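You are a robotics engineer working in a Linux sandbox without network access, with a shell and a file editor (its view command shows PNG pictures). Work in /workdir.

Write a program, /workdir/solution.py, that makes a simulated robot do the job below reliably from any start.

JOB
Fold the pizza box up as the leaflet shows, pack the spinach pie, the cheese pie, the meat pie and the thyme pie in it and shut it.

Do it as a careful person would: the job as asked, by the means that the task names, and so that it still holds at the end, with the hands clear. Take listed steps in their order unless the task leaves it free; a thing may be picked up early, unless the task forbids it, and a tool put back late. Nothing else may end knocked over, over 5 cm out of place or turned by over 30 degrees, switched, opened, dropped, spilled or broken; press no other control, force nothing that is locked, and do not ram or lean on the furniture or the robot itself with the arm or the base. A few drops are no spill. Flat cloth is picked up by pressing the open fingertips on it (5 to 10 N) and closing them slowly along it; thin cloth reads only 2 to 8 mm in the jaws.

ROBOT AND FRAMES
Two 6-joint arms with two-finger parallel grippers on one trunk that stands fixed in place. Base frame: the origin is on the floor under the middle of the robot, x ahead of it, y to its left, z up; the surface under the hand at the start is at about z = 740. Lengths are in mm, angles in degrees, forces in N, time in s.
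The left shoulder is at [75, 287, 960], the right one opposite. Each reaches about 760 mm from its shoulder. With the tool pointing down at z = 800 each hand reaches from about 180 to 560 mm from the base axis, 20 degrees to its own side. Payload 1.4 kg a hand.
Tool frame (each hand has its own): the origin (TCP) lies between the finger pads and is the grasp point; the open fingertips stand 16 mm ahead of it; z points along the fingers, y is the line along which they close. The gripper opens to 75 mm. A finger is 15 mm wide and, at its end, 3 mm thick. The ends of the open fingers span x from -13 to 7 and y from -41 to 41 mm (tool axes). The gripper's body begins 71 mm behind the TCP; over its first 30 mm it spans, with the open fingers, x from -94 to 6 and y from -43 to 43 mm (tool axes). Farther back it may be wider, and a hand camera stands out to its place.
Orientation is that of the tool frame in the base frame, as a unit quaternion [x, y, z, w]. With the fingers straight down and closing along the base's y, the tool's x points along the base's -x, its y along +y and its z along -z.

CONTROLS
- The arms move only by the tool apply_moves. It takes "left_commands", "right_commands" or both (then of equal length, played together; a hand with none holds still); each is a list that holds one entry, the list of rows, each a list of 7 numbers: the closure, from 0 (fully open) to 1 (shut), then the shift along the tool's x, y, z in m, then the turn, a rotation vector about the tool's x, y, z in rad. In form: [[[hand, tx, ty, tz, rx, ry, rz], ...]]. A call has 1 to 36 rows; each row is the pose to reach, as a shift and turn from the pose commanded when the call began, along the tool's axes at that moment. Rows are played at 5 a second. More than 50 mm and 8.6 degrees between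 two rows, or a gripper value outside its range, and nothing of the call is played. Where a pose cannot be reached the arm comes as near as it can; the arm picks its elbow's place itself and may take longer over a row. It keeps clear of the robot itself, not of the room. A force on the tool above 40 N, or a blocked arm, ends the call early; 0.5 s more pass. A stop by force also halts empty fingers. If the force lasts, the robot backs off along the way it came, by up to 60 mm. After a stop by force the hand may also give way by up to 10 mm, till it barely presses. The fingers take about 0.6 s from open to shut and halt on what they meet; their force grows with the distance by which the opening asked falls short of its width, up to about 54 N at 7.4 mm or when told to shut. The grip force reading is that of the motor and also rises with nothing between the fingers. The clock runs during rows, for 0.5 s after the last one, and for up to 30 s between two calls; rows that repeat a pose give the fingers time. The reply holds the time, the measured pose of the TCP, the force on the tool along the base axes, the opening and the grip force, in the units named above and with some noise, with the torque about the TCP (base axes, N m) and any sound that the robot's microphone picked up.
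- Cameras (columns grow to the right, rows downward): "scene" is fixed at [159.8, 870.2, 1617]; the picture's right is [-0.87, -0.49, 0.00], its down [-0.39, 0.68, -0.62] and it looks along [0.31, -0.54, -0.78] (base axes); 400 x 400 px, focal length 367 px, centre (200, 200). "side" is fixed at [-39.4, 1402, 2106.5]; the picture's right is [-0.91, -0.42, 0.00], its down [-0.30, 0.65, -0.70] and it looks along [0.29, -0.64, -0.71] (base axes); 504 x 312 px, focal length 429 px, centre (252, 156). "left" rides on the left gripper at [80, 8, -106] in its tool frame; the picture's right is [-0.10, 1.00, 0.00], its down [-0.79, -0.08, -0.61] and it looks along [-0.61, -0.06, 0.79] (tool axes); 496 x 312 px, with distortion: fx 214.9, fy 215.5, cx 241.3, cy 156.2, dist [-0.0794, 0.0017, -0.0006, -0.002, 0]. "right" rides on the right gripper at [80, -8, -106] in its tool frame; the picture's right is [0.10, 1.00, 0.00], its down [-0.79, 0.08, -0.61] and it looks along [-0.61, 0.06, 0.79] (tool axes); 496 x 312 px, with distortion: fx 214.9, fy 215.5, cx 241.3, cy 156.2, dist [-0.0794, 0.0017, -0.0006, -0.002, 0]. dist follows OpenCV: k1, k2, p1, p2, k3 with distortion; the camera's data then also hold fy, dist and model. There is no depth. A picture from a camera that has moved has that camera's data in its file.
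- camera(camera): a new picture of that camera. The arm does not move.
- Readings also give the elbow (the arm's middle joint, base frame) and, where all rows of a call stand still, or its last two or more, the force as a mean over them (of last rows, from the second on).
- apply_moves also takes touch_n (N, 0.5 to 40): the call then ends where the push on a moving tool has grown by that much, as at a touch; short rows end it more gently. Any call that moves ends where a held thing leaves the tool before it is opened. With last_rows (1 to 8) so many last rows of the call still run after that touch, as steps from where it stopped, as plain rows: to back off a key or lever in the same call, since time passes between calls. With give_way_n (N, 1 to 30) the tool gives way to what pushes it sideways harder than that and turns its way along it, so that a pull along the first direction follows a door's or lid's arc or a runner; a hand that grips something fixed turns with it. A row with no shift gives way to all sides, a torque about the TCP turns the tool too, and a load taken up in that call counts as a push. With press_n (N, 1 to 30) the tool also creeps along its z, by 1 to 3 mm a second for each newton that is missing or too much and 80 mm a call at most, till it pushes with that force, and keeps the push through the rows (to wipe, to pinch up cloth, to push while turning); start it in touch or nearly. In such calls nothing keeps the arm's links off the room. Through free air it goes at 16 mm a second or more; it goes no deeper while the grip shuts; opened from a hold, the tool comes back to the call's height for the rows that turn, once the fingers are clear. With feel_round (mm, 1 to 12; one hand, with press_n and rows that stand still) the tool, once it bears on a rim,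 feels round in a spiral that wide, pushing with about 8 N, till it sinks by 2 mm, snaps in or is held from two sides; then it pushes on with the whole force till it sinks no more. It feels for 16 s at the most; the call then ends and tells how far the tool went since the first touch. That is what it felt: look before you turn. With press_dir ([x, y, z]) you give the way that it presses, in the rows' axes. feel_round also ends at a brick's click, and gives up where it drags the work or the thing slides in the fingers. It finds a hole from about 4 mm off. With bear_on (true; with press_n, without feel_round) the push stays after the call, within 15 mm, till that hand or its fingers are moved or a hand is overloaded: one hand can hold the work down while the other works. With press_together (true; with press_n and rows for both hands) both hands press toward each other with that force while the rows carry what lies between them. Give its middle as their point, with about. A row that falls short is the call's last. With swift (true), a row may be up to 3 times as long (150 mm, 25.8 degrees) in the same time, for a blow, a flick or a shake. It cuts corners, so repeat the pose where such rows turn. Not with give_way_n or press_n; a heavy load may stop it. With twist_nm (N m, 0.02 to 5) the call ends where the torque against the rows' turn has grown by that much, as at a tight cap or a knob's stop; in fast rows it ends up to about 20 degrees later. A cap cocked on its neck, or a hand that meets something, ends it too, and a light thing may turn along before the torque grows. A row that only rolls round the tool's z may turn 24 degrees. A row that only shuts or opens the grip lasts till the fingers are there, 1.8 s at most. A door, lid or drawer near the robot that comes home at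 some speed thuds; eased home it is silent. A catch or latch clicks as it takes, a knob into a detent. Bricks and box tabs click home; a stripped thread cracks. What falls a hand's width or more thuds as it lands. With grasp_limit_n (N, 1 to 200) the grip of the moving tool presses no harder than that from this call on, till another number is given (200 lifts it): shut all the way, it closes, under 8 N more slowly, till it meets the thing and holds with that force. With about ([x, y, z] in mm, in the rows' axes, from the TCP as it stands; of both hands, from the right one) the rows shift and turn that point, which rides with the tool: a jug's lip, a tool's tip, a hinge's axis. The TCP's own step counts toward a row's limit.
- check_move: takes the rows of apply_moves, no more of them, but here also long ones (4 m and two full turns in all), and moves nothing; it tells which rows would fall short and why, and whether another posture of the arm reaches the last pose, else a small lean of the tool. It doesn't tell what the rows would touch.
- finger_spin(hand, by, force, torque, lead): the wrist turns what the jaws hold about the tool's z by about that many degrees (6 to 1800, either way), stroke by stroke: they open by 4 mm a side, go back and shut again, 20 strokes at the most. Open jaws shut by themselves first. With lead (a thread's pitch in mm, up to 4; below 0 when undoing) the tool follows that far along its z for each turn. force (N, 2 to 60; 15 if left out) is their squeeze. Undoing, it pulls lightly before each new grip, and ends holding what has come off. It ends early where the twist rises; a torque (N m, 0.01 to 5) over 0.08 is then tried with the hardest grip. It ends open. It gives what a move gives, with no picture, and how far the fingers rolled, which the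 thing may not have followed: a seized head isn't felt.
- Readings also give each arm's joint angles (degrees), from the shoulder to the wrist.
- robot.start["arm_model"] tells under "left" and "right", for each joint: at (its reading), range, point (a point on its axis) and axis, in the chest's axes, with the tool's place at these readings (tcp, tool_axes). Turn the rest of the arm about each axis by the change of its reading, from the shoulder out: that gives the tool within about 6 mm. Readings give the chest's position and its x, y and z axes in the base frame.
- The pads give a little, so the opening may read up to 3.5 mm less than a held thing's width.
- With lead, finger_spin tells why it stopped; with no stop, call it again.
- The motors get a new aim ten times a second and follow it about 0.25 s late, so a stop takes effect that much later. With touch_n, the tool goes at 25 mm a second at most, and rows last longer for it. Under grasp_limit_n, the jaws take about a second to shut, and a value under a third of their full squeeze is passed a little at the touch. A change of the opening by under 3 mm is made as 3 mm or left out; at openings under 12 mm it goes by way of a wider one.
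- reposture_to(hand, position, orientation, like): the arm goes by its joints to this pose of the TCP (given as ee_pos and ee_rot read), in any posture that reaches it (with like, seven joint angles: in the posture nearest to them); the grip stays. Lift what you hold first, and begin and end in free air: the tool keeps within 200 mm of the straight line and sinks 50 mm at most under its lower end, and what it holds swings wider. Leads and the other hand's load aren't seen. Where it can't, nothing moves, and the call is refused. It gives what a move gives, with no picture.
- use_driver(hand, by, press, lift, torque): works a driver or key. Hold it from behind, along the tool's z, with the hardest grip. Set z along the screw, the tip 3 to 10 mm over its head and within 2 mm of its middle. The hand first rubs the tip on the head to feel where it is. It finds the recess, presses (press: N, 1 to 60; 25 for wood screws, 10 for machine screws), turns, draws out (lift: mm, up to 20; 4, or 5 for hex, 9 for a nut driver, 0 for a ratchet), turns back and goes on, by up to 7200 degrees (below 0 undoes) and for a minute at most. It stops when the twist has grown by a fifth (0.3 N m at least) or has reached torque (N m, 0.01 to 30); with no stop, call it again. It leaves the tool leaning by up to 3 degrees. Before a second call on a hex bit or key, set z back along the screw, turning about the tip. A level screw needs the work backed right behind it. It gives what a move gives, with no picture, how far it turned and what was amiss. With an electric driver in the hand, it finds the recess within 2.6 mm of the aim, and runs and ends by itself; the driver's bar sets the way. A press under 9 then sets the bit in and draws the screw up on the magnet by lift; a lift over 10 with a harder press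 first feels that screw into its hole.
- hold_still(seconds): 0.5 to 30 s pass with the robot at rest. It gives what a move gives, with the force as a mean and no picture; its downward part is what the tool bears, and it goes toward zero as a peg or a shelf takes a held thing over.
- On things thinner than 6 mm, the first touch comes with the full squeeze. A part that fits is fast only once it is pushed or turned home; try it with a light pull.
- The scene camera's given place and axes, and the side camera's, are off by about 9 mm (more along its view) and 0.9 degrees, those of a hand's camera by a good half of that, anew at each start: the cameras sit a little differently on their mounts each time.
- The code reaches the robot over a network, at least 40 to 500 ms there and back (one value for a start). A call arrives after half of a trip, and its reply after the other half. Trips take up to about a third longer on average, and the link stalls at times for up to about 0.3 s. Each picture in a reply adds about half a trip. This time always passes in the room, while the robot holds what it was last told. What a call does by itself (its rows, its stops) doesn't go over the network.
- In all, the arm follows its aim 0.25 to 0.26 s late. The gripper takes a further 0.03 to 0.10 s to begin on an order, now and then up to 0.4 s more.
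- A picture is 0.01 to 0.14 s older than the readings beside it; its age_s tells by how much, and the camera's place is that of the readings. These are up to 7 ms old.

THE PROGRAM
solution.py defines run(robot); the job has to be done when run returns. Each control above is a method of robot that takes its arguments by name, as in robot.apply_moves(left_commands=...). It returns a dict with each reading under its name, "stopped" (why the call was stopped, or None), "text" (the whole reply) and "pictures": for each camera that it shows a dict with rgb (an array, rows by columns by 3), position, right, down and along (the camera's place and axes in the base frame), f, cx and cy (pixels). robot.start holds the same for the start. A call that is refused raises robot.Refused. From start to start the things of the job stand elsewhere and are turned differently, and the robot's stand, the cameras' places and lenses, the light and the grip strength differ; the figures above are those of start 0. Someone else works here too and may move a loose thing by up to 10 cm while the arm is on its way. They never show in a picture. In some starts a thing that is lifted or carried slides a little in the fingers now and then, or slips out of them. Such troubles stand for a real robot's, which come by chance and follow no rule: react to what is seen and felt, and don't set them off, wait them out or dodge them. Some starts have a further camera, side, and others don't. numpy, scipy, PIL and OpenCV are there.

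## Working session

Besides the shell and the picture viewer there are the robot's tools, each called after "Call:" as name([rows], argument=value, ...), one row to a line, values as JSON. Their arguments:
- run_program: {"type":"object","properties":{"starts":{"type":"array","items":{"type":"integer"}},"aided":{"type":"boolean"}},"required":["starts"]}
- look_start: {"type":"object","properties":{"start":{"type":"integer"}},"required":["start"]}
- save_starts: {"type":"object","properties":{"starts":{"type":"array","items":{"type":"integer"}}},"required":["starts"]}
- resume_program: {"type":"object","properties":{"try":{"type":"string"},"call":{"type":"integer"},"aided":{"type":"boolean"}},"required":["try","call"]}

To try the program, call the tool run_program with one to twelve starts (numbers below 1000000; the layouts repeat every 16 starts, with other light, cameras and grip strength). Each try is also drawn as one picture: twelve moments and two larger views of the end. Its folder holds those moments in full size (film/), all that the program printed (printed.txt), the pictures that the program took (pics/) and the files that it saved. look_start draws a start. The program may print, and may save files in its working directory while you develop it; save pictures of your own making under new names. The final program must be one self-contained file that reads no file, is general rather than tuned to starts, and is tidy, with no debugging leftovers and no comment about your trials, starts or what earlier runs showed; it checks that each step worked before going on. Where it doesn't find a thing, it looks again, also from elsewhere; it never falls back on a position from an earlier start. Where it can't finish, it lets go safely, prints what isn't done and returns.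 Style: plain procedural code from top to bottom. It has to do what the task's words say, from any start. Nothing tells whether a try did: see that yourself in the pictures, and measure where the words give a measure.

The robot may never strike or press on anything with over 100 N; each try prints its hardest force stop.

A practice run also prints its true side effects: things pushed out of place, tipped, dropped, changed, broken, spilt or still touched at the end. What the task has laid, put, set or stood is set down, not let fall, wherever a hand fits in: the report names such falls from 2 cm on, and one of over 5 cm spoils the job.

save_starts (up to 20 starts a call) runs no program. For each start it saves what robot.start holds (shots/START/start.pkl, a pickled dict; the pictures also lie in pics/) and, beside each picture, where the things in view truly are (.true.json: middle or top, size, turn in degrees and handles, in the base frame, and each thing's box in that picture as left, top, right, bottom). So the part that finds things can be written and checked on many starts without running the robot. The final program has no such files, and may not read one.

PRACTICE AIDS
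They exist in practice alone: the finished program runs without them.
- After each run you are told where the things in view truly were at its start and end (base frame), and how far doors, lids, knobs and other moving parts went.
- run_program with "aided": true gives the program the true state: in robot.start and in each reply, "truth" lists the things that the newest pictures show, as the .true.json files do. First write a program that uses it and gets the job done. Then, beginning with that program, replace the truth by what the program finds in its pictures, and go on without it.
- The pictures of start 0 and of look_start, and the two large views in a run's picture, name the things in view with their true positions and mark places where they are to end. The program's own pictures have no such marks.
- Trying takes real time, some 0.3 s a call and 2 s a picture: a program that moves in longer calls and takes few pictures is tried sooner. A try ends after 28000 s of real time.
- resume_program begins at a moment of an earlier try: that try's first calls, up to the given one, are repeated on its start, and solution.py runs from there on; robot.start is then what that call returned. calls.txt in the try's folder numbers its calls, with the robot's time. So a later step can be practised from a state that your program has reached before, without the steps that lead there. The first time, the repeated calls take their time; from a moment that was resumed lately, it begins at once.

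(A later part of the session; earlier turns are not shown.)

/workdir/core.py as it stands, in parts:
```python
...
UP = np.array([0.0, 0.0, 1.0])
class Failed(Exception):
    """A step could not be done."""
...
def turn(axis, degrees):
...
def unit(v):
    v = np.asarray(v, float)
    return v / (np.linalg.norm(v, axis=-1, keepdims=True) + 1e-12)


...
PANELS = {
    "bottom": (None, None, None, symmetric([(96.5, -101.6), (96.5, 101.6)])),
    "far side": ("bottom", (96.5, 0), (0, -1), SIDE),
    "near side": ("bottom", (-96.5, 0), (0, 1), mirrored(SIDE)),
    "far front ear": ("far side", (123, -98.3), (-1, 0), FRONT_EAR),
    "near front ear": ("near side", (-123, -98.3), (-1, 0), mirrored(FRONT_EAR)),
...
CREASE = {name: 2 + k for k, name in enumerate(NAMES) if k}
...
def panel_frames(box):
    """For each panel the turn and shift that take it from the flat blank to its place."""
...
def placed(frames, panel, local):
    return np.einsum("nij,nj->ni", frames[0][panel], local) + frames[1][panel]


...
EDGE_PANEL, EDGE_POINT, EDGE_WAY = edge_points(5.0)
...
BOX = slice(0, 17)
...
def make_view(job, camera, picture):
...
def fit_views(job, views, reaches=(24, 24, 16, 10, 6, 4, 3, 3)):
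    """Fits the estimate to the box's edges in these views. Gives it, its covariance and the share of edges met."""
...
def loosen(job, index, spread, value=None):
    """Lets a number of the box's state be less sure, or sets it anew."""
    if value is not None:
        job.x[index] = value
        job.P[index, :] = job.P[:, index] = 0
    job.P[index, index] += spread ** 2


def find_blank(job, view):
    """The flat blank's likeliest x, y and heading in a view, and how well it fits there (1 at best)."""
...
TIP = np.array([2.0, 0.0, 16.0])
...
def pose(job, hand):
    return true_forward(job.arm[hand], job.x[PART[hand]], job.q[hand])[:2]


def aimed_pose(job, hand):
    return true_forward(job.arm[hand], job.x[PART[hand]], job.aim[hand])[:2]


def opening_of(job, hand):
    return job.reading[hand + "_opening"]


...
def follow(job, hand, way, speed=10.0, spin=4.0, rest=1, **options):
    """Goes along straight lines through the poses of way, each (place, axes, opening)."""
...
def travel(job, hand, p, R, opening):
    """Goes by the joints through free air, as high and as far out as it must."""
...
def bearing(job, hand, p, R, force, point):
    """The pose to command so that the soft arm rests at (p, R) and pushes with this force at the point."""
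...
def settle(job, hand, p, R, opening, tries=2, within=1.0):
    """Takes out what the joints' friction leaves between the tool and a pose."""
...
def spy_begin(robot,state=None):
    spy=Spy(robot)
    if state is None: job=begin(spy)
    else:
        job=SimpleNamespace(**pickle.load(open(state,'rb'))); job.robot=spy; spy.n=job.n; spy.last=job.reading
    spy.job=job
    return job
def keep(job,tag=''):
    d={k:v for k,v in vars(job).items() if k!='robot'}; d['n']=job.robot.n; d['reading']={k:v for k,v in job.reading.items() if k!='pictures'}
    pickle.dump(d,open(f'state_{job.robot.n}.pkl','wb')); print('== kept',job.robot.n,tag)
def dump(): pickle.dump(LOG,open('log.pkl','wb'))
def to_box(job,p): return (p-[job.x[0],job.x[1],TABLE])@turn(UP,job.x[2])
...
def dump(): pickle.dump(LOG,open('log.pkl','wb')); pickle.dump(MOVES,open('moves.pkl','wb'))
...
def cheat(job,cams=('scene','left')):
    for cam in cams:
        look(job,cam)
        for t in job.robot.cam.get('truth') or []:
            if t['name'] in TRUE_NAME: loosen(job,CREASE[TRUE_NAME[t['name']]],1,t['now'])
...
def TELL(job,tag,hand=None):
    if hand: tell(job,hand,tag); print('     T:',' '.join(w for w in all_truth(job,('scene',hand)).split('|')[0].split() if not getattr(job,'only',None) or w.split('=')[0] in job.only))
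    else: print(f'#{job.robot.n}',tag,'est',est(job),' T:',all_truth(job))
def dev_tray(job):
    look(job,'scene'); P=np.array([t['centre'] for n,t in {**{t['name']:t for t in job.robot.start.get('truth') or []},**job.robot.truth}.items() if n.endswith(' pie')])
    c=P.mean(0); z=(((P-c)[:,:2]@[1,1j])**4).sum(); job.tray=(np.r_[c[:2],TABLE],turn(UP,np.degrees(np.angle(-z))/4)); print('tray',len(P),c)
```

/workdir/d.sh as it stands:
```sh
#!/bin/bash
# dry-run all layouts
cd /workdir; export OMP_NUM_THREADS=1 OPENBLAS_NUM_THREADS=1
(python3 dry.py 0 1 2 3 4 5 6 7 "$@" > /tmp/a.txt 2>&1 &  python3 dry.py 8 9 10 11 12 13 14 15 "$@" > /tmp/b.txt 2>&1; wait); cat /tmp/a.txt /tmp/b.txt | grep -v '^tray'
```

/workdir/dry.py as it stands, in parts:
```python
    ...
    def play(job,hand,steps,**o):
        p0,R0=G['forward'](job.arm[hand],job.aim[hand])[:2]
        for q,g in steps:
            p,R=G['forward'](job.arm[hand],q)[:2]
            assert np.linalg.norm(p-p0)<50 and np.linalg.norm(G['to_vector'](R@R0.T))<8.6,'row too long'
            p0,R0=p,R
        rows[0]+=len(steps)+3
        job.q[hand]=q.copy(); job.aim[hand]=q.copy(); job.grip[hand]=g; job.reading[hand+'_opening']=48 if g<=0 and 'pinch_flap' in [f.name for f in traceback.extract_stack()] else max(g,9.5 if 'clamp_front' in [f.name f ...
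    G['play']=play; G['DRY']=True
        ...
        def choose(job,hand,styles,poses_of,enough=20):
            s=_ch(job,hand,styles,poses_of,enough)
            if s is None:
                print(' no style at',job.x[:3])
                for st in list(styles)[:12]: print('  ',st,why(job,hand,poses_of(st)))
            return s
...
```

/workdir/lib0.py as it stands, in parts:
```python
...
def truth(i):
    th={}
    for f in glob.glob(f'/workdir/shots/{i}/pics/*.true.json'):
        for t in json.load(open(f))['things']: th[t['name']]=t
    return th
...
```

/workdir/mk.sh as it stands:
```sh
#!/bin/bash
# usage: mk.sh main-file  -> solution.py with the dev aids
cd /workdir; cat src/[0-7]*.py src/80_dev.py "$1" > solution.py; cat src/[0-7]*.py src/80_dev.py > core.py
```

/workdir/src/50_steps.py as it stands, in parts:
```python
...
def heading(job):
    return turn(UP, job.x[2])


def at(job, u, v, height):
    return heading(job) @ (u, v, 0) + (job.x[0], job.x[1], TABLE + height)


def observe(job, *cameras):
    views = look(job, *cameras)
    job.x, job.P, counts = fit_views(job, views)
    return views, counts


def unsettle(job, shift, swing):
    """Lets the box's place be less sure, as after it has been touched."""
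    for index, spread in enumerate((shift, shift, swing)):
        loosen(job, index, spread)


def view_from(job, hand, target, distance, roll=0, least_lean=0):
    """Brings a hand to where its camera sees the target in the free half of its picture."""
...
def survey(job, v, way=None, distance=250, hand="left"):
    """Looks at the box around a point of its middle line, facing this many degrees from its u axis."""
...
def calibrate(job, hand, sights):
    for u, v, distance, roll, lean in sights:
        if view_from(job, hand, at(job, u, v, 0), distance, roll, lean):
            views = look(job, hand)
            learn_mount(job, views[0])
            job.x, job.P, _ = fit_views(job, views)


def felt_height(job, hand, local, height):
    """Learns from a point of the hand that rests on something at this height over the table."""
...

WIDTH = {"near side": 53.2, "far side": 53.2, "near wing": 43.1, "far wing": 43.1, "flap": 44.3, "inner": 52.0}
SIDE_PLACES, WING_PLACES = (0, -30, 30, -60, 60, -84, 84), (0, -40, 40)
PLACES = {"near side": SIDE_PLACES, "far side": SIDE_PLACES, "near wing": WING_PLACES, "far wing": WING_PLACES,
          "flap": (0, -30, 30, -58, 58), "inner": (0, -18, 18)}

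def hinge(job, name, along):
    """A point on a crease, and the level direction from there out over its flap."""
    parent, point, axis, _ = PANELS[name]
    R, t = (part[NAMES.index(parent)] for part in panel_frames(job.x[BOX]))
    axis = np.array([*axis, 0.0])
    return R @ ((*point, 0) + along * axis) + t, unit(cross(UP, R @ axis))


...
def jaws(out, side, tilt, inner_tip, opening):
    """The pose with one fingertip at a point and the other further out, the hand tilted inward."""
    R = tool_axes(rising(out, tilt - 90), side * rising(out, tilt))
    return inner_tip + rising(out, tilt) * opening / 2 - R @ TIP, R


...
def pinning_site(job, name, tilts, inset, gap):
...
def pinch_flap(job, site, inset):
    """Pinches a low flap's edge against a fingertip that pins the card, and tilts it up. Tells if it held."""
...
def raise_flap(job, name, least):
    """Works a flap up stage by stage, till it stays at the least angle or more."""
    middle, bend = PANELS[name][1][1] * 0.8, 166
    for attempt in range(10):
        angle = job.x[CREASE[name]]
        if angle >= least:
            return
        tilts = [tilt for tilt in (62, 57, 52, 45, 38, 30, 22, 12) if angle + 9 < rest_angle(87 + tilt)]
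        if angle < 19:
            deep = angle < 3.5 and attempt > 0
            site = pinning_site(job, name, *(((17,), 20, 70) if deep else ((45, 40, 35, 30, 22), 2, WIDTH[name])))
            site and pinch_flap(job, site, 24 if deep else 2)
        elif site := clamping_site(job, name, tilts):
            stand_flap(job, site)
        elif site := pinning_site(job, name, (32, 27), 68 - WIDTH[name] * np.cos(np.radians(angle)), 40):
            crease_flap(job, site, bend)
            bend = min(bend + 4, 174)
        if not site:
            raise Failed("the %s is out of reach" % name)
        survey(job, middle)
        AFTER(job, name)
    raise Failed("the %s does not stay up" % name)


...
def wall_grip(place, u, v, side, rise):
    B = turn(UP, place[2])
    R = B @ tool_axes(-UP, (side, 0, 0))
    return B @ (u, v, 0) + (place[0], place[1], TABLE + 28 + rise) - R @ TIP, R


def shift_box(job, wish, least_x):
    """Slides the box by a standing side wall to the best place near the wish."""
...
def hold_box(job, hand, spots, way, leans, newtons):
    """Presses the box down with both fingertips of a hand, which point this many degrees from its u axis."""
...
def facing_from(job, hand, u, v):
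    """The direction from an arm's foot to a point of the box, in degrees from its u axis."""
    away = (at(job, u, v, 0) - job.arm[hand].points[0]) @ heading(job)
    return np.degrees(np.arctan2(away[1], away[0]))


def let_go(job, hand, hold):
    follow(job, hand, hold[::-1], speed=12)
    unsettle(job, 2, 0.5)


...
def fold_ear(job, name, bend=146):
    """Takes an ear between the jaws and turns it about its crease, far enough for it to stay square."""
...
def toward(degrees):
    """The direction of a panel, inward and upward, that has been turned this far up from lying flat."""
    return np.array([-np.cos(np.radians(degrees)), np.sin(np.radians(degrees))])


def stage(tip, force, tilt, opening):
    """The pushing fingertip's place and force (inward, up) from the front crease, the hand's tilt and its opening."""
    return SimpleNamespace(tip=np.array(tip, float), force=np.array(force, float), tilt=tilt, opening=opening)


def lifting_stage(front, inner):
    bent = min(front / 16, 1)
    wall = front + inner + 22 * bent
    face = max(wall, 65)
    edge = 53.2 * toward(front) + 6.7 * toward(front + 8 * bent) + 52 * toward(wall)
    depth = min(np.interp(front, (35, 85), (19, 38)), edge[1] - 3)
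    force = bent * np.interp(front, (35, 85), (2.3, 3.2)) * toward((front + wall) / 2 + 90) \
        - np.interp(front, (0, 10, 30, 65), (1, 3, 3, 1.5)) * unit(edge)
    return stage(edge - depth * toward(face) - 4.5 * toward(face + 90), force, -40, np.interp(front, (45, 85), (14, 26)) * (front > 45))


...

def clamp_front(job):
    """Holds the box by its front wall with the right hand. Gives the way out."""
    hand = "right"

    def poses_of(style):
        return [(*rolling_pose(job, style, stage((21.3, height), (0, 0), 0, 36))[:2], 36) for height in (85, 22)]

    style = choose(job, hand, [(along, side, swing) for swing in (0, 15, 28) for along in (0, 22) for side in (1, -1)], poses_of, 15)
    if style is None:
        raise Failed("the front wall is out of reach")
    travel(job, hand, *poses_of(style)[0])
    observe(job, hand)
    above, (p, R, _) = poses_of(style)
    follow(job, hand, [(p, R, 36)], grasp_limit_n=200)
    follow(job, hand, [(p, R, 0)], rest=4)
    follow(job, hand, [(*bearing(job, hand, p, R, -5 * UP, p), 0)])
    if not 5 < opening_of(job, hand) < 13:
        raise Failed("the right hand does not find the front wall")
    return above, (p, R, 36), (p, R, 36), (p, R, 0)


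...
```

```bash
cd /workdir
python3 - <<'EOF'
import lib0,json
T=lib0.truth(10)
for n,t in T.items(): print(json.dumps(t)[:330])
EOF
cat lib0.py mv.py; ls runs | tail -20; tail -30 runs/035*/printed.txt
```

```text
{"name": "pizza box", "centre": [417.0, 198.0, 741.0], "size": [193.0, 203.0, 3.0], "yaw": 7.0, "tilt": 0, "foot_top_z": [740.0, 743.0], "box": [174, -2, 335, 155]}
{"name": "spinach pie", "centre": [574.0, -129.0, 754.0], "size": [67.0, 58.0, 20.0], "yaw": -25.0, "tilt": 0, "foot_top_z": [744.0, 763.0], "box": [107, 180, 136, 202]}
{"name": "pizza box inside", "top": [416.0, 199.0, 743.0], "size": [166.0, 166.0], "yaw": 7.0}
{"name": "cheese pie", "centre": [683.0, -93.0, 753.0], "size": [52.0, 52.0, 18.0], "yaw": 147.0, "tilt": 0, "foot_top_z": [744.0, 761.0]}
{"name": "meat pie", "centre": [640.0, -171.0, 753.0], "size": [52.0, 52.0, 18.0], "yaw": -34.0, "tilt": 0, "foot_top_z": [744.0, 762.0], "box": [108, 203, 122, 218]}
{"name": "thyme pie", "centre": [615.0, -55.0, 753.0], "size": [52.0, 52.0, 18.0], "yaw": -21.0, "tilt": 0, "foot_top_z": [744.0, 761.0]}
{"name": "pizza box left side", "centre": [294.0, 183.0, 741.0], "moves": "turns", "axis": [-0.12, 0.99, 0.0], "pivot": [321.0, 186.0, 741.0], "now": 0.0, "shut_open": [90.0, 0.0], "box": [156, -50, 326, 50]}
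{"name": "pizza box left front ear", "centre": [310.0, 56.0, 741.0], "handles": [[323.0, 35.0, 741.0]], "moves": "turns", "axis": [-0.99, -0.12, 0.0], "pivot": [306.0, 85.0, 741.0], "now": -0.0, "shut_open": [90.0, 0.0], "box": [121, 10, 177, 63]}
{"name": "pizza box front wall", "centre": [432.0, 70.0, 741.0], "moves": "turns", "axis": [-0.99, -0.12, 0.0], "pivot": [429.0, 97.0, 741.0], "now": -0.0, "shut_open": [90.0, 0.0], "box": [139, 50, 225, 163]}
{"name": "pizza box wall top", "centre": [436.0, 41.0, 741.0], "moves": "turns", "axis": [-0.99, -0.12, 0.0], "pivot": [435.0, 44.0, 741.0], "now": -0.0, "shut_open": [90.0, 0.0], "box": [138, 65, 198, 162]}
{"name": "pizza box left back ear", "centre": [279.0, 309.0, 741.0], "handles": [[287.0, 333.0, 741.0]], "moves": "turns", "axis": [0.99, 0.12, 0.0], "pivot": [282.0, 280.0, 741.0], "now": 0.0, "shut_open": [90.0, 0.0], "box": [316, -60, 376, 1]}
{"name": "pizza box back wall", "centre": [401.0, 325.0, 741.0], "moves": "turns", "axis": [0.99, 0.12, 0.0], "pivot": [404.0, 299.0, 741.0], "now": -0.0, "shut_open": [90.0, 0.0], "box": [325, -15, 375, 126]}
{"name": "pizza box inner wall", "centre": [439.0, 12.0, 741.0], "handles": [[442.0, -6.0, 741.0]], "moves": "turns", "axis": [-0.99, -0.12, 0.0], "pivot": [436.0, 38.0, 741.0], "now": 0.0, "shut_open": [90.0, 0.0], "box": [109, 67, 195, 163]}
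{"name": "pizza box right side", "centre": [539.0, 213.0, 741.0], "moves": "turns", "axis": [0.12, -0.99, 0.0], "pivot": [512.0, 209.0, 741.0], "now": 0.0, "shut_open": [90.0, 0.0], "box": [226, 126, 333, 175]}
{"name": "red tin", "centre": [460.0, -680.0, 760.0], "size": [169.0, 121.0, 40.0], "yaw": -96.0, "tilt": 0, "foot_top_z": [740.0, 780.0], "box": [-71, 166, -44, 211]}
{"name": "pizza box right front ear", "centre": [554.0, 86.0, 741.0], "handles": [[553.0, 63.0, 741.0]], "moves": "turns", "axis": [-0.99, -0.12, 0.0], "pivot": [551.0, 115.0, 741.0], "now": -0.0, "shut_open": [90.0, 0.0], "box": [197, 156, 234, 178]}
import numpy as np, pickle, json, glob
from scipy.spatial.transform import Rotation as Rot
def load(i):
    return pickle.load(open(f'/workdir/shots/{i}/start.pkl','rb'))
def truth(i):
    th={}
    for f in glob.glob(f'/workdir/shots/{i}/pics/*.true.json'):
        for t in json.load(open(f))['things']: th[t['name']]=t
    return th
def ray(p,u,v):
    return p['along']+p['right']*(u-p['cx'])/p['f']+p['down']*(v-p['cy'])/p['f']
def hit(p,u,v,z):
    d=ray(p,u,v); return p['position']+d*(z-p['position'][2])/d[2]
import cv2
def proj(p,X):
    X=np.asarray(X,float); d=X-p['position']; z=d@p['along']; x=d@p['right']/z; y=d@p['down']/z
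    if 'dist' in p:
        k1,k2,p1,p2,k3=p['dist']; r2=np.minimum(x*x+y*y,4); f=1+k1*r2+k2*r2*r2+k3*r2**3
        x,y=x*f+2*p1*x*y+p2*(r2+2*x*x), y*f+p1*(r2+2*y*y)+2*p2*x*y
    return np.stack([p['cx']+p['f']*x,p['cy']+p.get('fy',p['f'])*y],-1),z
def rect(p,c,yaw,u0,u1,v0,v1,s,z=743):
    U,V=np.meshgrid(np.arange(u0,u1,1/s),np.arange(v0,v1,1/s),indexing='ij')
    a=np.radians(yaw); X=np.stack([c[0]+U*np.cos(a)-V*np.sin(a),c[1]+U*np.sin(a)+V*np.cos(a),0*U+z],-1)
    uv,zz=proj(p,X); uv[zz<10]=-10
    return cv2.remap(p['rgb'],uv[...,0].astype(np.float32),uv[...,1].astype(np.float32),cv2.INTER_CUBIC)
def save(n,im): cv2.imwrite('/workdir/v/'+n+'.png',np.ascontiguousarray(im[...,::-1]))
def mosaic(ims,nc):
    ims=list(ims)
    while len(ims)%nc: ims.append(np.zeros_like(ims[0]))
    return np.vstack([np.hstack(ims[i:i+nc]) for i in range(0,len(ims),nc)])
def log(run): return pickle.load(open(glob.glob(f'/workdir/runs/{run:03d}_*/log.pkl')[0],'rb'))
def logs(run,start): return pickle.load(open(f'/workdir/runs/{run:03d}_start{start}/log.pkl','rb'))
def boxpose(i):
    th=truth(i); from boxm import PANELS
    loc={'pizza box':(0,0),'pizza box inner wall':(0,-187.6),'pizza box wall top':(0,-158.2),'pizza box front wall':(0,-128.3),'pizza box left side':(-123.1,0),'pizza box right side':(123.1,0),'pizza box back wall':(0,128.1),'pizza box left front ear':(-123,-127.6),'pizza box right front ear':(123,-127.6),'pizza box left back ear':(-123,127.5),'pizza box right back ear':(123,127.5)}
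    A=np.array([loc[n] for n in loc if n in th]);B=np.array([th[n]['centre'][:2] for n in loc if n in th])
    a=(A-A.mean(0))@[1,1j];b=(B-B.mean(0))@[1,1j];z=(b*a.conj()).sum();z/=abs(z)
    c=B.mean(0)@[1,1j]-z*(A.mean(0)@[1,1j])
    return dict(x=c.real,y=c.imag,yaw=np.degrees(np.angle(z)))
"""mv.py run first last state: prints moves"""
import sys,glob
from core import *
r=sys.argv[1].split(':'); d=glob.glob('runs/%03d_*%s'%(int(r[0]),'start'+r[1] if len(r)>1 else ''))[0]; a,b=int(sys.argv[2]),int(sys.argv[3])
L=pickle.load(open(d+'/log.pkl','rb')); job=SimpleNamespace(**pickle.load(open(glob.glob('runs/*/state_*.pkl')[0] if not glob.glob(d+'/state*') else glob.glob(d+'/state*')[0],'rb')))
job.robot=SimpleNamespace(n=0)
for m in pickle.load(open(d+'/moves.pkl','rb')):
    if a<=m['n']<=b:
        later=[l for l in L if l['n']>m['n']]
        if 'x' in m: job.x=m['x']
        elif later: job.x=later[0]['x']
        h=m['hand']; job.q[h]=m['q']; job.aim[h]=m['aim']; job.reading=m['read']; job.robot.n=m['n']; tell(job,h,h[0]+' '+str(m['stop'] or ''))
024_start7
025_start10
025_start15
026_start10
026_start15
027_start10
027_start13
027_start9
028_start10
028_start9
029_start10
029_start9
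030_start10
031_start10
032_start10
033_start10
034_start10
035_start10
036_start10
036_start4
#680 plan [-22.  -87.6  51.5] tips [-22.5 -99.9  59.4] [-22.6 -83.5  59.8] lag [ 5.1  8.9 49.4] [ 3.4 -1.5  0.3] F [-0.2 -0.9 14.1] op 16.4 0.4
     T: inner=79.3 top=27.1 front=72.8 ns=81.8
#684 plan [-22.  -87.6  41.5] tips [ -22.5 -103.5   56.2] [-22.5 -87.3  56.3] lag [ 7.  11.  56.5] [ 3.8 -2.   0.1] F [ 1.1 -0.2 18.6] op 16.2 0.1
     T: inner=83.7 top=32.5 front=68.9 ns=87.7
#688 plan [-22.  -87.6  17.5] tips [ -22.7 -103.    56.1] [-22.8 -86.6  56.3] lag [ 2.5  6.8 53.9] [ 2.2 -1.1  0.1] F [ 0.6 -0.5 17.2] op 16.4 0.3
     T: inner=84.2 top=32.6 front=68.8 ns=88.0
#692 front shut tips [-22.4 -96.3  54. ] [-22.4 -96.3  54. ] lag [ 1.5  4.9 47.6] [ 1.9 -0.8  0. ] F [-0.2 -0.5 14.5] op 0.0 41.5
     T: top=34.8 inner=89.3 front=77.3 ns=90.9
#696 pushed tips [-25.4 -96.8  45. ] [-25.4 -96.8  45. ] lag [13.  24.8 92.8] [ 6.7 -2.1 -0.1] F [-1.5 -0.8 30.6] op 0.0 41.1
     T: top=34.0 inner=93.8 front=80.3 ns=90.8
#700 front open tips [-23.8 -83.3  26.3] [-23.9 -59.6  27.9] lag [-1.9 21.  -4.4] [ 3.9 -0.2  0.3] F [-0.9  2.4 -0.8] op 23.8 0.0
     T: inner=118.8 top=35.5 front=89.0 ns=88.4
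#704 plan [-22.  -83.6  69.5] tips [ -25.3 -103.2   65. ] [-25.2 -82.4  65. ] lag [-3.   1.4 -4.5] [ 0.   0.6 -0.1] F [-0.8 -0.5  0.3] op 20.8 0.5
     T: inner=79.8 top=26.7 front=57.3 ns=80.0
#708 plan [-22.  -87.6  59.5] tips [ -24.9 -102.3   63.2] [-24.9 -85.5  63.2] lag [-1.6  2.  18.3] [ 0.5 -0.1  0.1] F [2.3 1.8 6.8] op 16.8 0.1
     T: inner=82.0 top=26.6 front=56.4 ns=80.3
#712 plan [-22.  -87.6  51.5] tips [ -25.2 -102.3   60.7] [-25.2 -85.5  60.8] lag [ 2.6  6.9 50.5] [ 2.4 -1.2  0.3] F [-0.4 -0.6 14.1] op 16.8 0.3
     T: inner=83.3 top=26.6 front=56.4 ns=81.3
#716 plan [-22.  -87.6  41.5] tips [ -24.8 -103.2   59.5] [-24.7 -86.4  59.6] lag [ 4.8 11.6 59.7] [ 3.6 -1.5 -0. ] F [ 0.7  0.9 18.5] op 16.8 0.5
     T: inner=84.8 top=26.6 front=56.1 ns=82.5
#720 plan [-22.  -87.6  17.5] tips [ -24.9 -101.8   58.8] [-24.9 -85.   59.1] lag [ 0.4  8.1 56.6] [ 2.5 -0.8  0. ] F [-0.3 -1.  18.1] op 16.8 0.4
     T: inner=86.2 top=26.6 front=56.8 ns=83.6
#724 front shut tips [-23.5 -88.   55.2] [-23.5 -88.   55.2] lag [ 0.6 12.7 48.7] [ 3.5 -0.3 -0. ] F [-0.9 -0.1 14.4] op 0.0 44.4
     T: inner=93.0 top=28.0 front=55.8 ns=90.2
#728 pushed tips [-26.6 -88.5  46.7] [-26.6 -88.5  46.7] lag [11.9 32.5 94.4] [ 8.7 -1.7 -0.2] F [-1.9 -0.3 30.2] op 0.0 45.0
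     T: inner=95.3 top=25.5 front=58.5 ns=90.4
#732 front open tips [-22.6 -90.4  55.7] [-22.7 -66.6  57.4] lag [-0.8 13.9 25. ] [ 4.2 -0.8  0.2] F [-2.9 -0.6  5.3] op 23.8 0.0
     T: inner=94.6 top=26.2 front=56.5 ns=90.0
#746 end est [386.  119.5   6.5] fs=89 ns=80 ffe=85 nfe=85 fbe=84 nbe=84 front=47 top=25 inner=74 fw=1  T: inner=73.8 fs=87.2 ns=80.0 ffe=85.2 nfe=84.6 top=24.7 front=47.0 fbe=84.0 nbe=84.2 | [386.0, 118.0, 741.0] 6.0 tilt 0
== kept 748 front
```

```bash
cd /workdir && python3 - <<'EOF'
import re
s=open('src/50_steps.py').read()
s=s.replace('''"flap": 44.3, "inner": 52.0}''','''"flap": 44.3, "top": 58.7}''')
s=s.replace('''"flap": (0, -30, 30, -58, 58), "inner": (0, -18, 18)}''','''"flap": (0, -30, 30, -58, 58), "top": (0, -18, 18)}''')
s=s.replace('PANELS[name][1][1] * 0.8, 166','PANELS[name][1][1] * 0.8, 155').replace('bend = min(bend + 4, 174)','bend = min(bend + 4, 160)')
a=s.index('def lifting_stage'); b=s.index('def clamp_front')
new='''def lifting_stage(front, top):
    bent = min(front / 16, 1)
    wall = front + top + 22 * bent
    face = max(wall, 65)
    edge = 53.2 * toward(front) + 6.7 * toward(wall - 6 * bent) + 52 * toward(wall)
    depth = min(np.interp(front, (35, 85), (19, 32)), edge[1] - 3)
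    force = bent * np.interp(front, (35, 85), (2.3, 3.2)) * toward((front + wall) / 2 + 90) \\
        - np.interp(front, (0, 10, 30, 65), (1, 3, 3, 1.5)) * unit(edge)
    return stage(edge - depth * toward(face) - 4.5 * toward(face + 90), force, -40, np.interp(front, (45, 85), (14, 36)) * (front > 45))


def rolling_stage(top, inner):
    wall = 90 + top + inner
    tip = 53.2 * UP[1:] + 6.7 * toward(90 + top) + np.interp(inner, (45, 90), (20, 28)) * toward(wall) \\
        - np.interp(wall, (130, 180), (3, 1.5)) * toward(wall + 90)
    tilt = np.interp(wall, (175, 255), (-40, 0))
    force = np.interp(wall, (130, 175, 195, 230, 270), (4, 7, 11, 8, 6)) * toward(wall + 90)
    force[0] = max(force[0], 4)
    return stage(tip, force, tilt, 36 if wall < 190 else (tip[0] + 1.5) / np.cos(np.radians(tilt)))


def rolling_pose(job, style, stage, back=0.0):
    """The hand's pose at a stage of the roll, its push and the point where that acts."""
    along, side, swing = style
    crease, out = hinge(job, "front", along)
    point = crease + (back - stage.tip[0]) * out + stage.tip[1] * UP
    p, R = jaws(out, side, stage.tilt, point, stage.opening)
    lean = turn(out, swing)
    return point + lean @ (p - point), lean @ R, stage.force[1] * UP - stage.force[0] * out, point


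def clamp_side(job):
    """Holds the near wall upright, and the box down by it, with the left hand. Gives the way out."""
    hand, u = "left", PANELS["near side"][1][0]
    top = u - 30 * np.cos(np.radians(job.x[CREASE["near side"]]))

    def poses_of(style):
        return [(*wall_grip(job.x[:3], top, *style, rise), 50) for rise in (60, 0)]

    style = choose(job, hand, [(v, side) for v in (40, 55, 20) for side in (1, -1)], poses_of, 15)
    if style is None:
        raise Failed("the near wall is out of reach")
    travel(job, hand, *poses_of(style)[0])
    observe(job, hand)
    above, low = poses_of(style)
    follow(job, hand, [low], grasp_limit_n=200)
    p, R = wall_grip(job.x[:3], u, *style, 0)
    R = heading(job) @ turn((0, 1, 0), 2) @ heading(job).T @ R
    follow(job, hand, [(p, R, 0)], rest=6)
    if not 0.5 < opening_of(job, hand) < 6:
        raise Failed("the left hand does not find the near wall")
    follow(job, hand, [(*bearing(job, hand, p, R, -24 * UP, p + R @ TIP), 0)], speed=8, rest=2)
    loosen(job, CREASE["near side"], 1, 90)
    unsettle(job, 4, 1.5)
    return above, (p, R, 50), (p, R, 50), (p, R, 0)


def roll_front(job):
    """Lifts the front wall by the edge of its inner wall, rolls that over the ears and squeezes the two together."""
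    hand, start = "right", job.x[CREASE["top"]] + job.x[CREASE["inner"]]
    lift = [lifting_stage(front, start) for front in np.arange(0, 90, 4.0)]
    roll = [rolling_stage(top, 10) for top in np.linspace(start + 20, 85, 6)] + \\
        [rolling_stage(88, inner) for inner in np.arange(16, 93, 7.0)]

    def poses_of(style):
        return [(*rolling_pose(job, style, stage)[:2], stage.opening) for stage in (lift + roll)[::3]]

    styles = [(along, side, swing) for swing in (0, 15, 28) for along in (0, -22, 22) for side in (1, -1)]
    style = choose(job, hand, styles, poses_of, 15)
    if style is None:
        raise Failed("the front wall is out of reach")
    p, R = rolling_pose(job, style, lift[0], 18)[:2]
    travel(job, hand, p + 70 * UP, R, 0)
    observe(job, hand)
    p, R = rolling_pose(job, style, lift[0], 18)[:2]
    follow(job, hand, [(p + 6 * UP, R, 0)], grasp_limit_n=200)
    settle(job, hand, p + 6 * UP, R, 0, within=1.5)
    aim, axes = aimed_pose(job, hand)
    follow(job, hand, [(aim - 11 * UP, axes, 0)], speed=3)
    felt_height(job, hand, TIP, 2.8)
    trim = np.zeros(3)
    for k, part in enumerate([lift[:1], lift[1:12], lift[12:19], lift[19:]] + [roll[k:k + 2] for k in range(0, len(roll), 2)]):
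        way = []
        for step in part:
            p, R, force, point = rolling_pose(job, style, step)
            aim, axes = bearing(job, hand, p, R, force, point)
            way.append((aim + trim, axes, step.opening))
        follow(job, hand, way, speed=9)
        k > 2 and TELL(job, 'plan %s %.0f trim %s' % (to_box(job, point), step.opening, trim), hand)
        if 1 < k < 10:
            now, axes = pose(job, hand)
            miss = point - now - axes @ (TIP - (0, style[1] * opening_of(job, hand) / 2, 0))
            trim = np.clip(trim + 0.6 * miss * (1 if k < 7 else UP), -14, 14)
    job.style = style
    keep(job, 'down')


'''
s=s[:a]+new+s[b:]
open('src/50_steps.py','w').write(s)
EOF
cat > e19.py <<'EOF'
def run(robot):
    job=spy_begin(robot); h='left'
    try:
        v=make_view(job,'scene',robot.start['pictures']['scene'])
        job.x[:3]=find_blank(job,v)[0]; job.x,job.P,c=fit_views(job,[v])
        calibrate(job,h,[(0,60,330,0,0),(0,200,300,50,0),(0,-60,300,-60,0),(-40,30,260,-90,10),(-40,30,260,90,10)])
        dev_tray(job); x0=job.x[0]; job.x0=x0
        job.far_limit=placed(panel_frames(job.x[BOX]),EDGE_PANEL,EDGE_POINT)[:,0].max()+55
        order=['near side','far side']
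        if x0<400: order.reverse()
        raise_flap(job,order[0],50)
        shift_box(job,(395,230,2),x0-85)
        for name in order[::-1]: raise_flap(job,name,84 if name=='far side' else 64); shift_box(job,(400,230,2),x0-85)
        survey(job,200,90)
        calibrate(job,'right',[(0,-120,330,0,0),(0,-150,280,-60,0),(0,-120,280,50,10),(0,-60,260,-50,20)])
        keep(job,'walls')
        hold=hold_box(job,'right',[(-62,-195)],facing_from(job,'right',-62,-195),(34,25),16)
        job.only=('ns','fs','nbe','fbe','nfe','ffe')
        for name in('near back ear','far back ear','far front ear','near front ear'):
            if name=='near front ear':
                survey(job,100,0)
                let_go(job,'right',hold); hold=hold_box(job,'right',[(62,-195)],facing_from(job,'right',62,-195),(34,25),16)
            fold_ear(job,name); observe(job,'left','scene'); cheat(job)
        let_go(job,'right',hold); view_from(job,'right',at(job,0,-330,0),330)
        survey(job,-120,0); TELL(job,'ears'); keep(job,'ears')
        site=pinning_site(job,'top',(45,40,35,30),2,WIDTH['top']); pinch_flap(job,site,2); loosen(job,CREASE['inner'],1.5,2); survey(job,-120); TELL(job,'top')
        shift_box(job,(385,120,6),x0-85); job.only=('front','top','inner','ns','fs'); keep(job,'shifted')
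        job.hold=hold=clamp_side(job); TELL(job,'clamp','left'); keep(job,'held')
        roll_front(job)
        p,R=aimed_pose(job,'right')
        follow(job,'right',[(p,R,0)],rest=5); TELL(job,'shut','right')
        follow(job,'right',[(p,R,34)],rest=3); TELL(job,'open','right')
        follow(job,'right',[(p+70*UP,R,34)])
        view_from(job,'right',at(job,0,-330,0),330)
        follow(job,'left',hold[::-1]); cheat(job); survey(job,0,-90); TELL(job,'end'); keep(job,'front')
    except Failed as e: print("FAILED",e,[(f.name,f.lineno) for f in traceback.extract_tb(e.__traceback__)])
    finally: dump()
import traceback,sys
EOF
./mk.sh e19.py; sed -i "s/job.reading\[hand+'_opening'\]=48 if/job.reading[hand+'_opening']=52 if/" dry.py; time ./d.sh -v
```

```text
0 dry ok, seconds 376.0 cpu 5
1 dry ok, seconds 338.2 cpu 5
FAILED the front wall is out of reach [('run', 1473), ('roll_front', 1232)]
2 dry ok, seconds 382.4 cpu 6
FAILED a pose is out of the right arm's reach [('run', 1477), ('follow', 649)]
3 dry ok, seconds 392.4 cpu 6
4 dry ok, seconds 362.6 cpu 5
5 dry ok, seconds 298.6 cpu 4
FAILED the near front ear is out of reach [('run', 1467), ('fold_ear', 1128)]
6 dry ok, seconds 213.0 cpu 3
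FAILED the far front ear is out of reach [('run', 1467), ('fold_ear', 1128)]
7 dry ok, seconds 375.2 cpu 5
8 dry ok, seconds 312.6 cpu 6
FAILED the front wall is out of reach [('run', 1473), ('roll_front', 1232)]
9 dry ok, seconds 367.0 cpu 5
10 dry ok, seconds 365.4 cpu 5
11 dry ok, seconds 375.0 cpu 7
FAILED a pose is out of the right arm's reach [('run', 1473), ('roll_front', 1249), ('follow', 649)]
12 dry ok, seconds 364.4 cpu 4
13 dry ok, seconds 409.0 cpu 7
FAILED a pose is out of the right arm's reach [('run', 1477), ('follow', 649)]
14 dry ok, seconds 416.0 cpu 7
15 dry ok, seconds 310.6 cpu 4
FAILED the front wall is out of reach [('run', 1473), ('roll_front', 1232)]
real	0m46.032s
user	1m17.937s
sys	0m0.611s
```

Call:
run_program(starts=[10,12], aided=true)

```text
start 10: the program ran to its end; ended at 493 s after 433 calls; force stops 0; side effects: pie box front is still touched; pie box inner is still touched; pie box left side is still touched; picture: runs/037_start10/film.png
truly, at the start (base frame, mm): pizza box middle [417.0, 198.0, 741.0], turned 7.0 degrees; spinach pie middle [574.0, -129.0, 754.0], turned -25.0 degrees; pizza box inside top [416.0, 199.0, 743.0], turned 7.0 degrees; cheese pie middle [683.0, -93.0, 753.0], turned 147.0 degrees; meat pie middle [640.0, -171.0, 753.0], turned -34.0 degrees; thyme pie middle [615.0, -55.0, 753.0], turned -21.0 degrees; pizza box left side middle [294.0, 183.0, 741.0], turned to 0.0 degrees (shut 90.0, open 0.0); pizza box left front ear middle [310.0, 56.0, 741.0], turned to -0.0 degrees (shut 90.0, open 0.0); pizza box front wall middle [432.0, 70.0, 741.0], turned to -0.0 degrees (shut 90.0, open 0.0); pizza box wall top middle [436.0, 41.0, 741.0], turned to -0.0 degrees (shut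 90.0, open 0.0); pizza box left back ear middle [279.0, 309.0, 741.0], turned to 0.0 degrees (shut 90.0, open 0.0); pizza box back wall middle [401.0, 325.0, 741.0], turned to -0.0 degrees (shut 90.0, open 0.0); pizza box inner wall middle [439.0, 12.0, 741.0], turned to 0.0 degrees (shut 90.0, open 0.0); pizza box right side middle [539.0, 213.0, 741.0], turned to 0.0 degrees (shut 90.0, open 0.0); red tin middle [460.0, -680.0, 760.0], turned -96.0 degrees; pizza box right front ear middle [554.0, 86.0, 741.0], turned to -0.0 degrees (shut 90.0, open 0.0)
truly, at the end (base frame, mm): pizza box middle [390.0, 118.0, 742.0], turned 6.0 degrees; spinach pie middle [574.0, -129.0, 754.0], turned -25.0 degrees; pizza box inside top [390.0, 120.0, 743.0], turned 6.0 degrees; cheese pie middle [683.0, -93.0, 753.0], turned 147.0 degrees; meat pie middle [640.0, -171.0, 753.0], turned -34.0 degrees; thyme pie middle [615.0, -55.0, 753.0], turned -21.0 degrees; pizza box inner wall middle [398.0, 39.0, 782.0], turned to 100.8 degrees (shut 90.0, open 0.0); pizza box wall top middle [401.0, 18.0, 798.0], turned to 32.9 degrees (shut 90.0, open 0.0); pizza box front wall middle [401.0, 16.0, 768.0], turned to 89.1 degrees (shut 90.0, open 0.0); pizza box left side middle [295.0, 108.0, 768.0], turned to 91.0 degrees (shut 90.0, open 0.0); pizza box left front ear middle [334.0, 13.0, 768.0], turned to 89.6 degrees (shut 90.0, open 0.0); pizza box left back ear middle [313.0, 211.0, 768.0], turned to 84.4 degrees (shut 90.0, open 0.0); pizza box right front ear middle [468.0, 27.0, 769.0], turned to 89.5 degrees (shut 90.0, open 0.0); pizza box back wall middle [377.0, 245.0, 742.0], turned to -0.3 degrees (shut 90.0, open 0.0); pizza box right side middle [487.0, 128.0, 768.0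], turned to 87.5 degrees (shut 90.0, open 0.0); pizza box right back ear middle [448.0, 226.0, 770.0], turned to 84.2 degrees (shut 90.0, open 0.0)
truly, parts that move: pizza box left side turns from 90 (shut) to 0 (open) degrees: 0 at the start, 0 to 126.3 on the way, 91 at the end; pizza box left front ear turns from 90 (shut) to 0 (open) degrees: -0 at the start, -0 to 144.9 on the way, 89.6 at the end; pizza box front wall turns from 90 (shut) to 0 (open) degrees: -0 at the start, -1.5 to 90.6 on the way, 89.1 at the end; pizza box wall top turns from 90 (shut) to 0 (open) degrees: -0 at the start, -0.6 to 53.8 on the way, 32.9 at the end; pizza box left back ear turns from 90 (shut) to 0 (open) degrees: 0 at the start, -0.6 to 144.8 on the way, 84.4 at the end; pizza box back wall turns from 90 (shut) to 0 (open) degrees: -0 at the start, -1.1 to 0.4 on the way, -0.3 at the end; pizza box inner wall turns from 90 (shut) to 0 (open) degrees: 0 at the start, 0 to 124.9 on the way, 100.8 at the end; pizza box right side turns from 90 (shut) to 0 (open) degrees: 0 at the start, 0 to 149.7 on the way, 87.5 at the end
4] lag [ 7.2  9.3 30.4] [ 5.3 -0.6  0.2] F [-0.2 -1.4  6.9] op 35.6 1.0
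     T: top=34.2 inner=70.8 front=90.5 ns=90.9 fs=83.8
#402 plan [-22.  -75.7  49.2] 31 trim [ 1.7  0.5 -2.8] tips [ -22.2 -103.8   28.9] [-22.2 -76.5  43.1] lag [ 7.   7.5 25.4] [ 4.4 -0.7 -0. ] F [-1.1 -3.2  8.1] op 30.8 2.6
     T: top=36.3 inner=91.5 front=90.5 ns=91.0 fs=84.0
   #406 stopped in row 4 (right hand): the held thing left the tool; the commanded pose is now the measured one []
#406 plan [-22.  -77.7  44.7] 27 trim [1.7 0.5 0.8] tips [ -22.1 -103.6   32.6] [-22.  -78.9  41.9] lag [0. 0. 0.] [0. 0. 0.] F [ 0.2 -1.1  2.2] op 26.4 4.1
     T: top=35.1 inner=101.3 front=89.9 ns=91.0 fs=84.7
   #410 stopped in row 2 (right hand): the held thing left the tool; the commanded pose is now the measured one []
#410 plan [-22. -80.  40.] 24 trim [1.7 0.5 2.5] tips [ -22.1 -105.1   33.6] [-21.9 -80.   41.7] lag [0. 0. 0.] [0. 0. 0.] F [1.  0.6 1.6] op 26.4 1.5
     T: top=30.8 inner=108.9 front=88.9 ns=91.0 fs=85.1
   #414 stopped in row 4 (right hand): the held thing left the tool; the commanded pose is now the measured one []
#414 plan [-22.  -82.9  34.6] 20 trim [1.7 0.5 1.5] tips [ -22.2 -103.3   37. ] [-22.2 -83.4  39.4] lag [0. 0. 0.] [0. 0. 0.] F [ 0.9 -0.7  1. ] op 20.0 4.9
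     T: top=32.5 inner=115.4 front=89.5 ns=90.9 fs=85.9
#418 plan [-22.  -87.6  29.9] 16 trim [1.7 0.5 1.5] tips [ -22.  -101.1   36.9] [-22.  -85.5  37.4] lag [ -5.3 -17.8   5.7] [-2.6  1.8  0.4] F [-2.1 -4.6  2.8] op 15.6 7.7
     T: top=34.5 inner=123.5 front=90.4 ns=90.9 fs=86.8
#422 plan [-22.  -90.6  28. ] 13 trim [1.7 0.5 1.5] tips [ -22.1 -100.7   37. ] [-22.1 -87.1  37.3] lag [ -5.9 -17.7   5. ] [-3.1  1.8  0.4] F [ 0.4 -2.7  2.8] op 13.6 12.3
     T: top=37.4 inner=124.9 front=90.5 ns=90.9 fs=87.0
== kept 424 down
#426 shut tips [ -22.  -100.2   36.9] [-22.1 -91.8  37. ] lag [ -5.9 -19.7   4.8] [-3.5  1.7  0.7] F [ 1.5 -2.7  3.6] op 8.4 48.6
     T: top=53.5 inner=123.8 front=90.6 ns=91.0 fs=87.5
#430 open tips [ -19.4 -102.    35.6] [-19.3 -69.8  37.3] lag [ -3.4 -10.2   4.3] [-1.6  0.9  0.2] F [-0.3 -1.8  2.2] op 32.2 0.7
     T: inner=100.8 top=32.9 front=89.1 ns=91.0 fs=87.5
FAILED right hand would fall short: row 5, 6, 7, 8, 9 (row 5: the arm would meet the other arm; short by 5.0 mm and 0.0 degrees; no clear posture reaches the last pose from here; it does with the tool turned by [19.0, 23.0, 1.0] degrees about the base axes) [('run', 1477), ('follow', 652), ('play', 1411), ('play', 629)]

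start 12: the program ran to its end; ended at 479 s after 433 calls; force stops 0; side effects: pie box inner is still touched; pie box left side is still touched; picture: runs/037_start12/film.png
truly, at the start (base frame, mm): pizza box middle [424.0, 150.0, 741.0], turned 8.0 degrees; spinach pie middle [377.0, -192.0, 754.0], turned -163.0 degrees; pizza box inside top [423.0, 152.0, 743.0], turned 8.0 degrees; cheese pie middle [320.0, -292.0, 753.0], turned 9.0 degrees; meat pie middle [300.0, -205.0, 753.0], turned -172.0 degrees; thyme pie middle [396.0, -275.0, 753.0], turned -159.0 degrees; pizza box left front ear middle [320.0, 7.0, 741.0], turned to -0.0 degrees (shut 90.0, open 0.0); pizza box left side middle [302.0, 133.0, 741.0], turned to 0.0 degrees (shut 90.0, open 0.0); pizza box front wall middle [442.0, 23.0, 741.0], turned to -0.0 degrees (shut 90.0, open 0.0); pizza box wall top middle [446.0, -6.0, 741.0], turned to -0.0 degrees (shut 90.0, open 0.0); pizza box inner wall middle [450.0, -35.0, 741.0], turned to 0.0 degrees (shut 90.0, open 0.0); small baking tin middle [348.0, -240.0, 746.0], turned -167.0 degrees; pizza box left back ear middle [284.0, 259.0, 741.0], turned to 0.0 degrees (shut 90.0, open 0.0); pizza box back wall middle [406.0, 277.0, 741.0], turned to -0.0 degrees (shut 90.0, open 0.0); pizza box right front ear middle [563.0, 41.0, 741.0], turned to -0.0 degrees (shut 90.0, open 0.0); pizza box right side middle [546.0, 167.0, 741.0], turned to 0.0 degrees (shut 90.0, open 0.0)
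truly, at the end (base frame, mm): pizza box middle [386.0, 117.0, 742.0], turned 6.0 degrees; spinach pie middle [377.0, -192.0, 754.0], turned -163.0 degrees; pizza box inside top [386.0, 119.0, 743.0], turned 6.0 degrees; cheese pie middle [320.0, -292.0, 753.0], turned 9.0 degrees; meat pie middle [300.0, -205.0, 753.0], turned -172.0 degrees; thyme pie middle [396.0, -275.0, 753.0], turned -159.0 degrees; pizza box wall top middle [397.0, 14.0, 797.0], turned to 37.5 degrees (shut 90.0, open 0.0); pizza box inner wall middle [395.0, 36.0, 783.0], turned to 97.2 degrees (shut 90.0, open 0.0); pizza box front wall middle [397.0, 14.0, 768.0], turned to 85.6 degrees (shut 90.0, open 0.0); pizza box left side middle [290.0, 107.0, 768.0], turned to 90.7 degrees (shut 90.0, open 0.0); pizza box left front ear middle [330.0, 12.0, 768.0], turned to 89.4 degrees (shut 90.0, open 0.0); pizza box left back ear middle [308.0, 210.0, 768.0], turned to 84.4 degrees (shut 90.0, open 0.0); pizza box right front ear middle [464.0, 26.0, 769.0], turned to 89.2 degrees (shut 90.0, open 0.0); pizza box back wall middle [372.0, 245.0, 742.0], turned to -0.3 degrees (shut 90.0, open 0.0); pizza box right side middle [483.0, 128.0, 768.0], turned to 87.5 degrees (shut 90.0, open 0.0); pizza box right back ear middle [443.0, 225.0, 770.0], turned to 84.3 degrees (shut 90.0, open 0.0)
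truly, parts that move: pizza box left front ear turns from 90 (shut) to 0 (open) degrees: -0 at the start, -0.7 to 144.9 on the way, 89.4 at the end; pizza box left side turns from 90 (shut) to 0 (open) degrees: 0 at the start, 0 to 117.8 on the way, 90.7 at the end; pizza box front wall turns from 90 (shut) to 0 (open) degrees: -0 at the start, -1.6 to 90.6 on the way, 85.6 at the end; pizza box wall top turns from 90 (shut) to 0 (open) degrees: -0 at the start, -0.8 to 53.4 on the way, 37.5 at the end; pizza box inner wall turns from 90 (shut) to 0 (open) degrees: 0 at the start, 0 to 123.7 on the way, 97.2 at the end; pizza box left back ear turns from 90 (shut) to 0 (open) degrees: 0 at the start, -0.3 to 144.6 on the way, 84.4 at the end; pizza box back wall turns from 90 (shut) to 0 (open) degrees: -0 at the start, -1.5 to 0.7 on the way, -0.3 at the end; pizza box right front ear turns from 90 (shut) to 0 (open) degrees: -0 at the start, -31.2 to 145.2 on the way, 89.2 at the end
103.5   34. ] [-22.4 -75.9  48.5] lag [ 5.8  6.8 29.7] [ 4.6 -0.1 -0.1] F [ 0.7 -3.2  9.1] op 31.1 2.8
     T: top=50.7 inner=66.9 front=90.5 ns=90.9 fs=84.5
   #406 stopped in row 3 (right hand): the held thing left the tool; the commanded pose is now the measured one []
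#406 plan [-22.  -77.7  44.7] 27 trim [ 2.   1.6 -2.3] tips [ -22.5 -103.5   35.6] [-22.3 -79.   44.9] lag [0. 0. 0.] [0. 0. 0.] F [ 1.  -0.2  1.1] op 26.3 5.4
     T: top=50.6 inner=82.9 front=89.9 ns=91.0 fs=85.4
   #410 stopped in row 3 (right hand): the held thing left the tool; the commanded pose is now the measured one []
#410 plan [-22. -80.  40.] 24 trim [ 2.   1.6 -2.4] tips [ -22.3 -103.7   36. ] [-22.2 -80.1  43.7] lag [0. 0. 0.] [0. 0. 0.] F [ 1.3 -0.8  1.5] op 24.9 3.9
     T: top=50.6 inner=86.3 front=89.7 ns=91.0 fs=85.6
   #414 stopped in row 2 (right hand): the held thing left the tool; the commanded pose is now the measured one []
#414 plan [-22.  -82.9  34.6] 20 trim [ 2.   1.6 -4.6] tips [ -21.8 -103.5   36.8] [-21.8 -81.5  42.2] lag [0. 0. 0.] [0. 0. 0.] F [0.5 0.3 2.2] op 22.7 2.7
     T: top=46.6 inner=96.0 front=89.4 ns=91.0 fs=86.3
   #418 stopped in row 3 (right hand): the held thing left the tool; the commanded pose is now the measured one []
#418 plan [-22.  -87.6  29.9] 16 trim [ 2.   1.6 -4.6] tips [ -21.  -103.5   37.3] [-21.1 -86.5  39.2] lag [0. 0. 0.] [0. 0. 0.] F [-0.1 -1.   1.1] op 17.1 3.8
     T: top=48.0 inner=108.7 front=89.1 ns=91.0 fs=86.9
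   #422 stopped in row 3 (right hand): the held thing left the tool; the commanded pose is now the measured one []
#422 plan [-22.  -90.6  28. ] 13 trim [ 2.   1.6 -4.6] tips [ -21.1 -102.4   37.1] [-21.1 -91.2  37.8] lag [0. 0. 0.] [0. 0. 0.] F [-0.2  0.5  0.3] op 11.2 7.2
     T: top=49.9 inner=120.9 front=90.3 ns=91.0 fs=87.4
== kept 424 down
#426 shut tips [ -20.9 -103.2   37.4] [-20.9 -94.9  37.8] lag [ 0.1 -2.1  0.1] [-0.6 -0.2  0.3] F [0.3 0.6 1. ] op 8.4 53.6
     T: top=53.3 inner=123.6 front=90.6 ns=91.0 fs=87.6
#430 open tips [ -19.9 -110.9   37.7] [-19.9 -76.6  40.2] lag [1.1 2.8 1.5] [ 0.8 -0.4 -0. ] F [1.2 0.8 1.1] op 34.4 0.3
     T: top=37.5 inner=97.2 front=85.6 ns=90.7 fs=87.5
FAILED right hand would fall short: row 5, 6, 7, 8, 9 (row 5: the arm would meet the other arm; short by 10.0 mm and 0.0 degrees; no clear posture reaches the last pose from here; it does with the tool turned by [20.0, 23.0, 1.0] degrees about the base axes) [('run', 1477), ('follow', 652), ('play', 1411), ('play', 629)]
```

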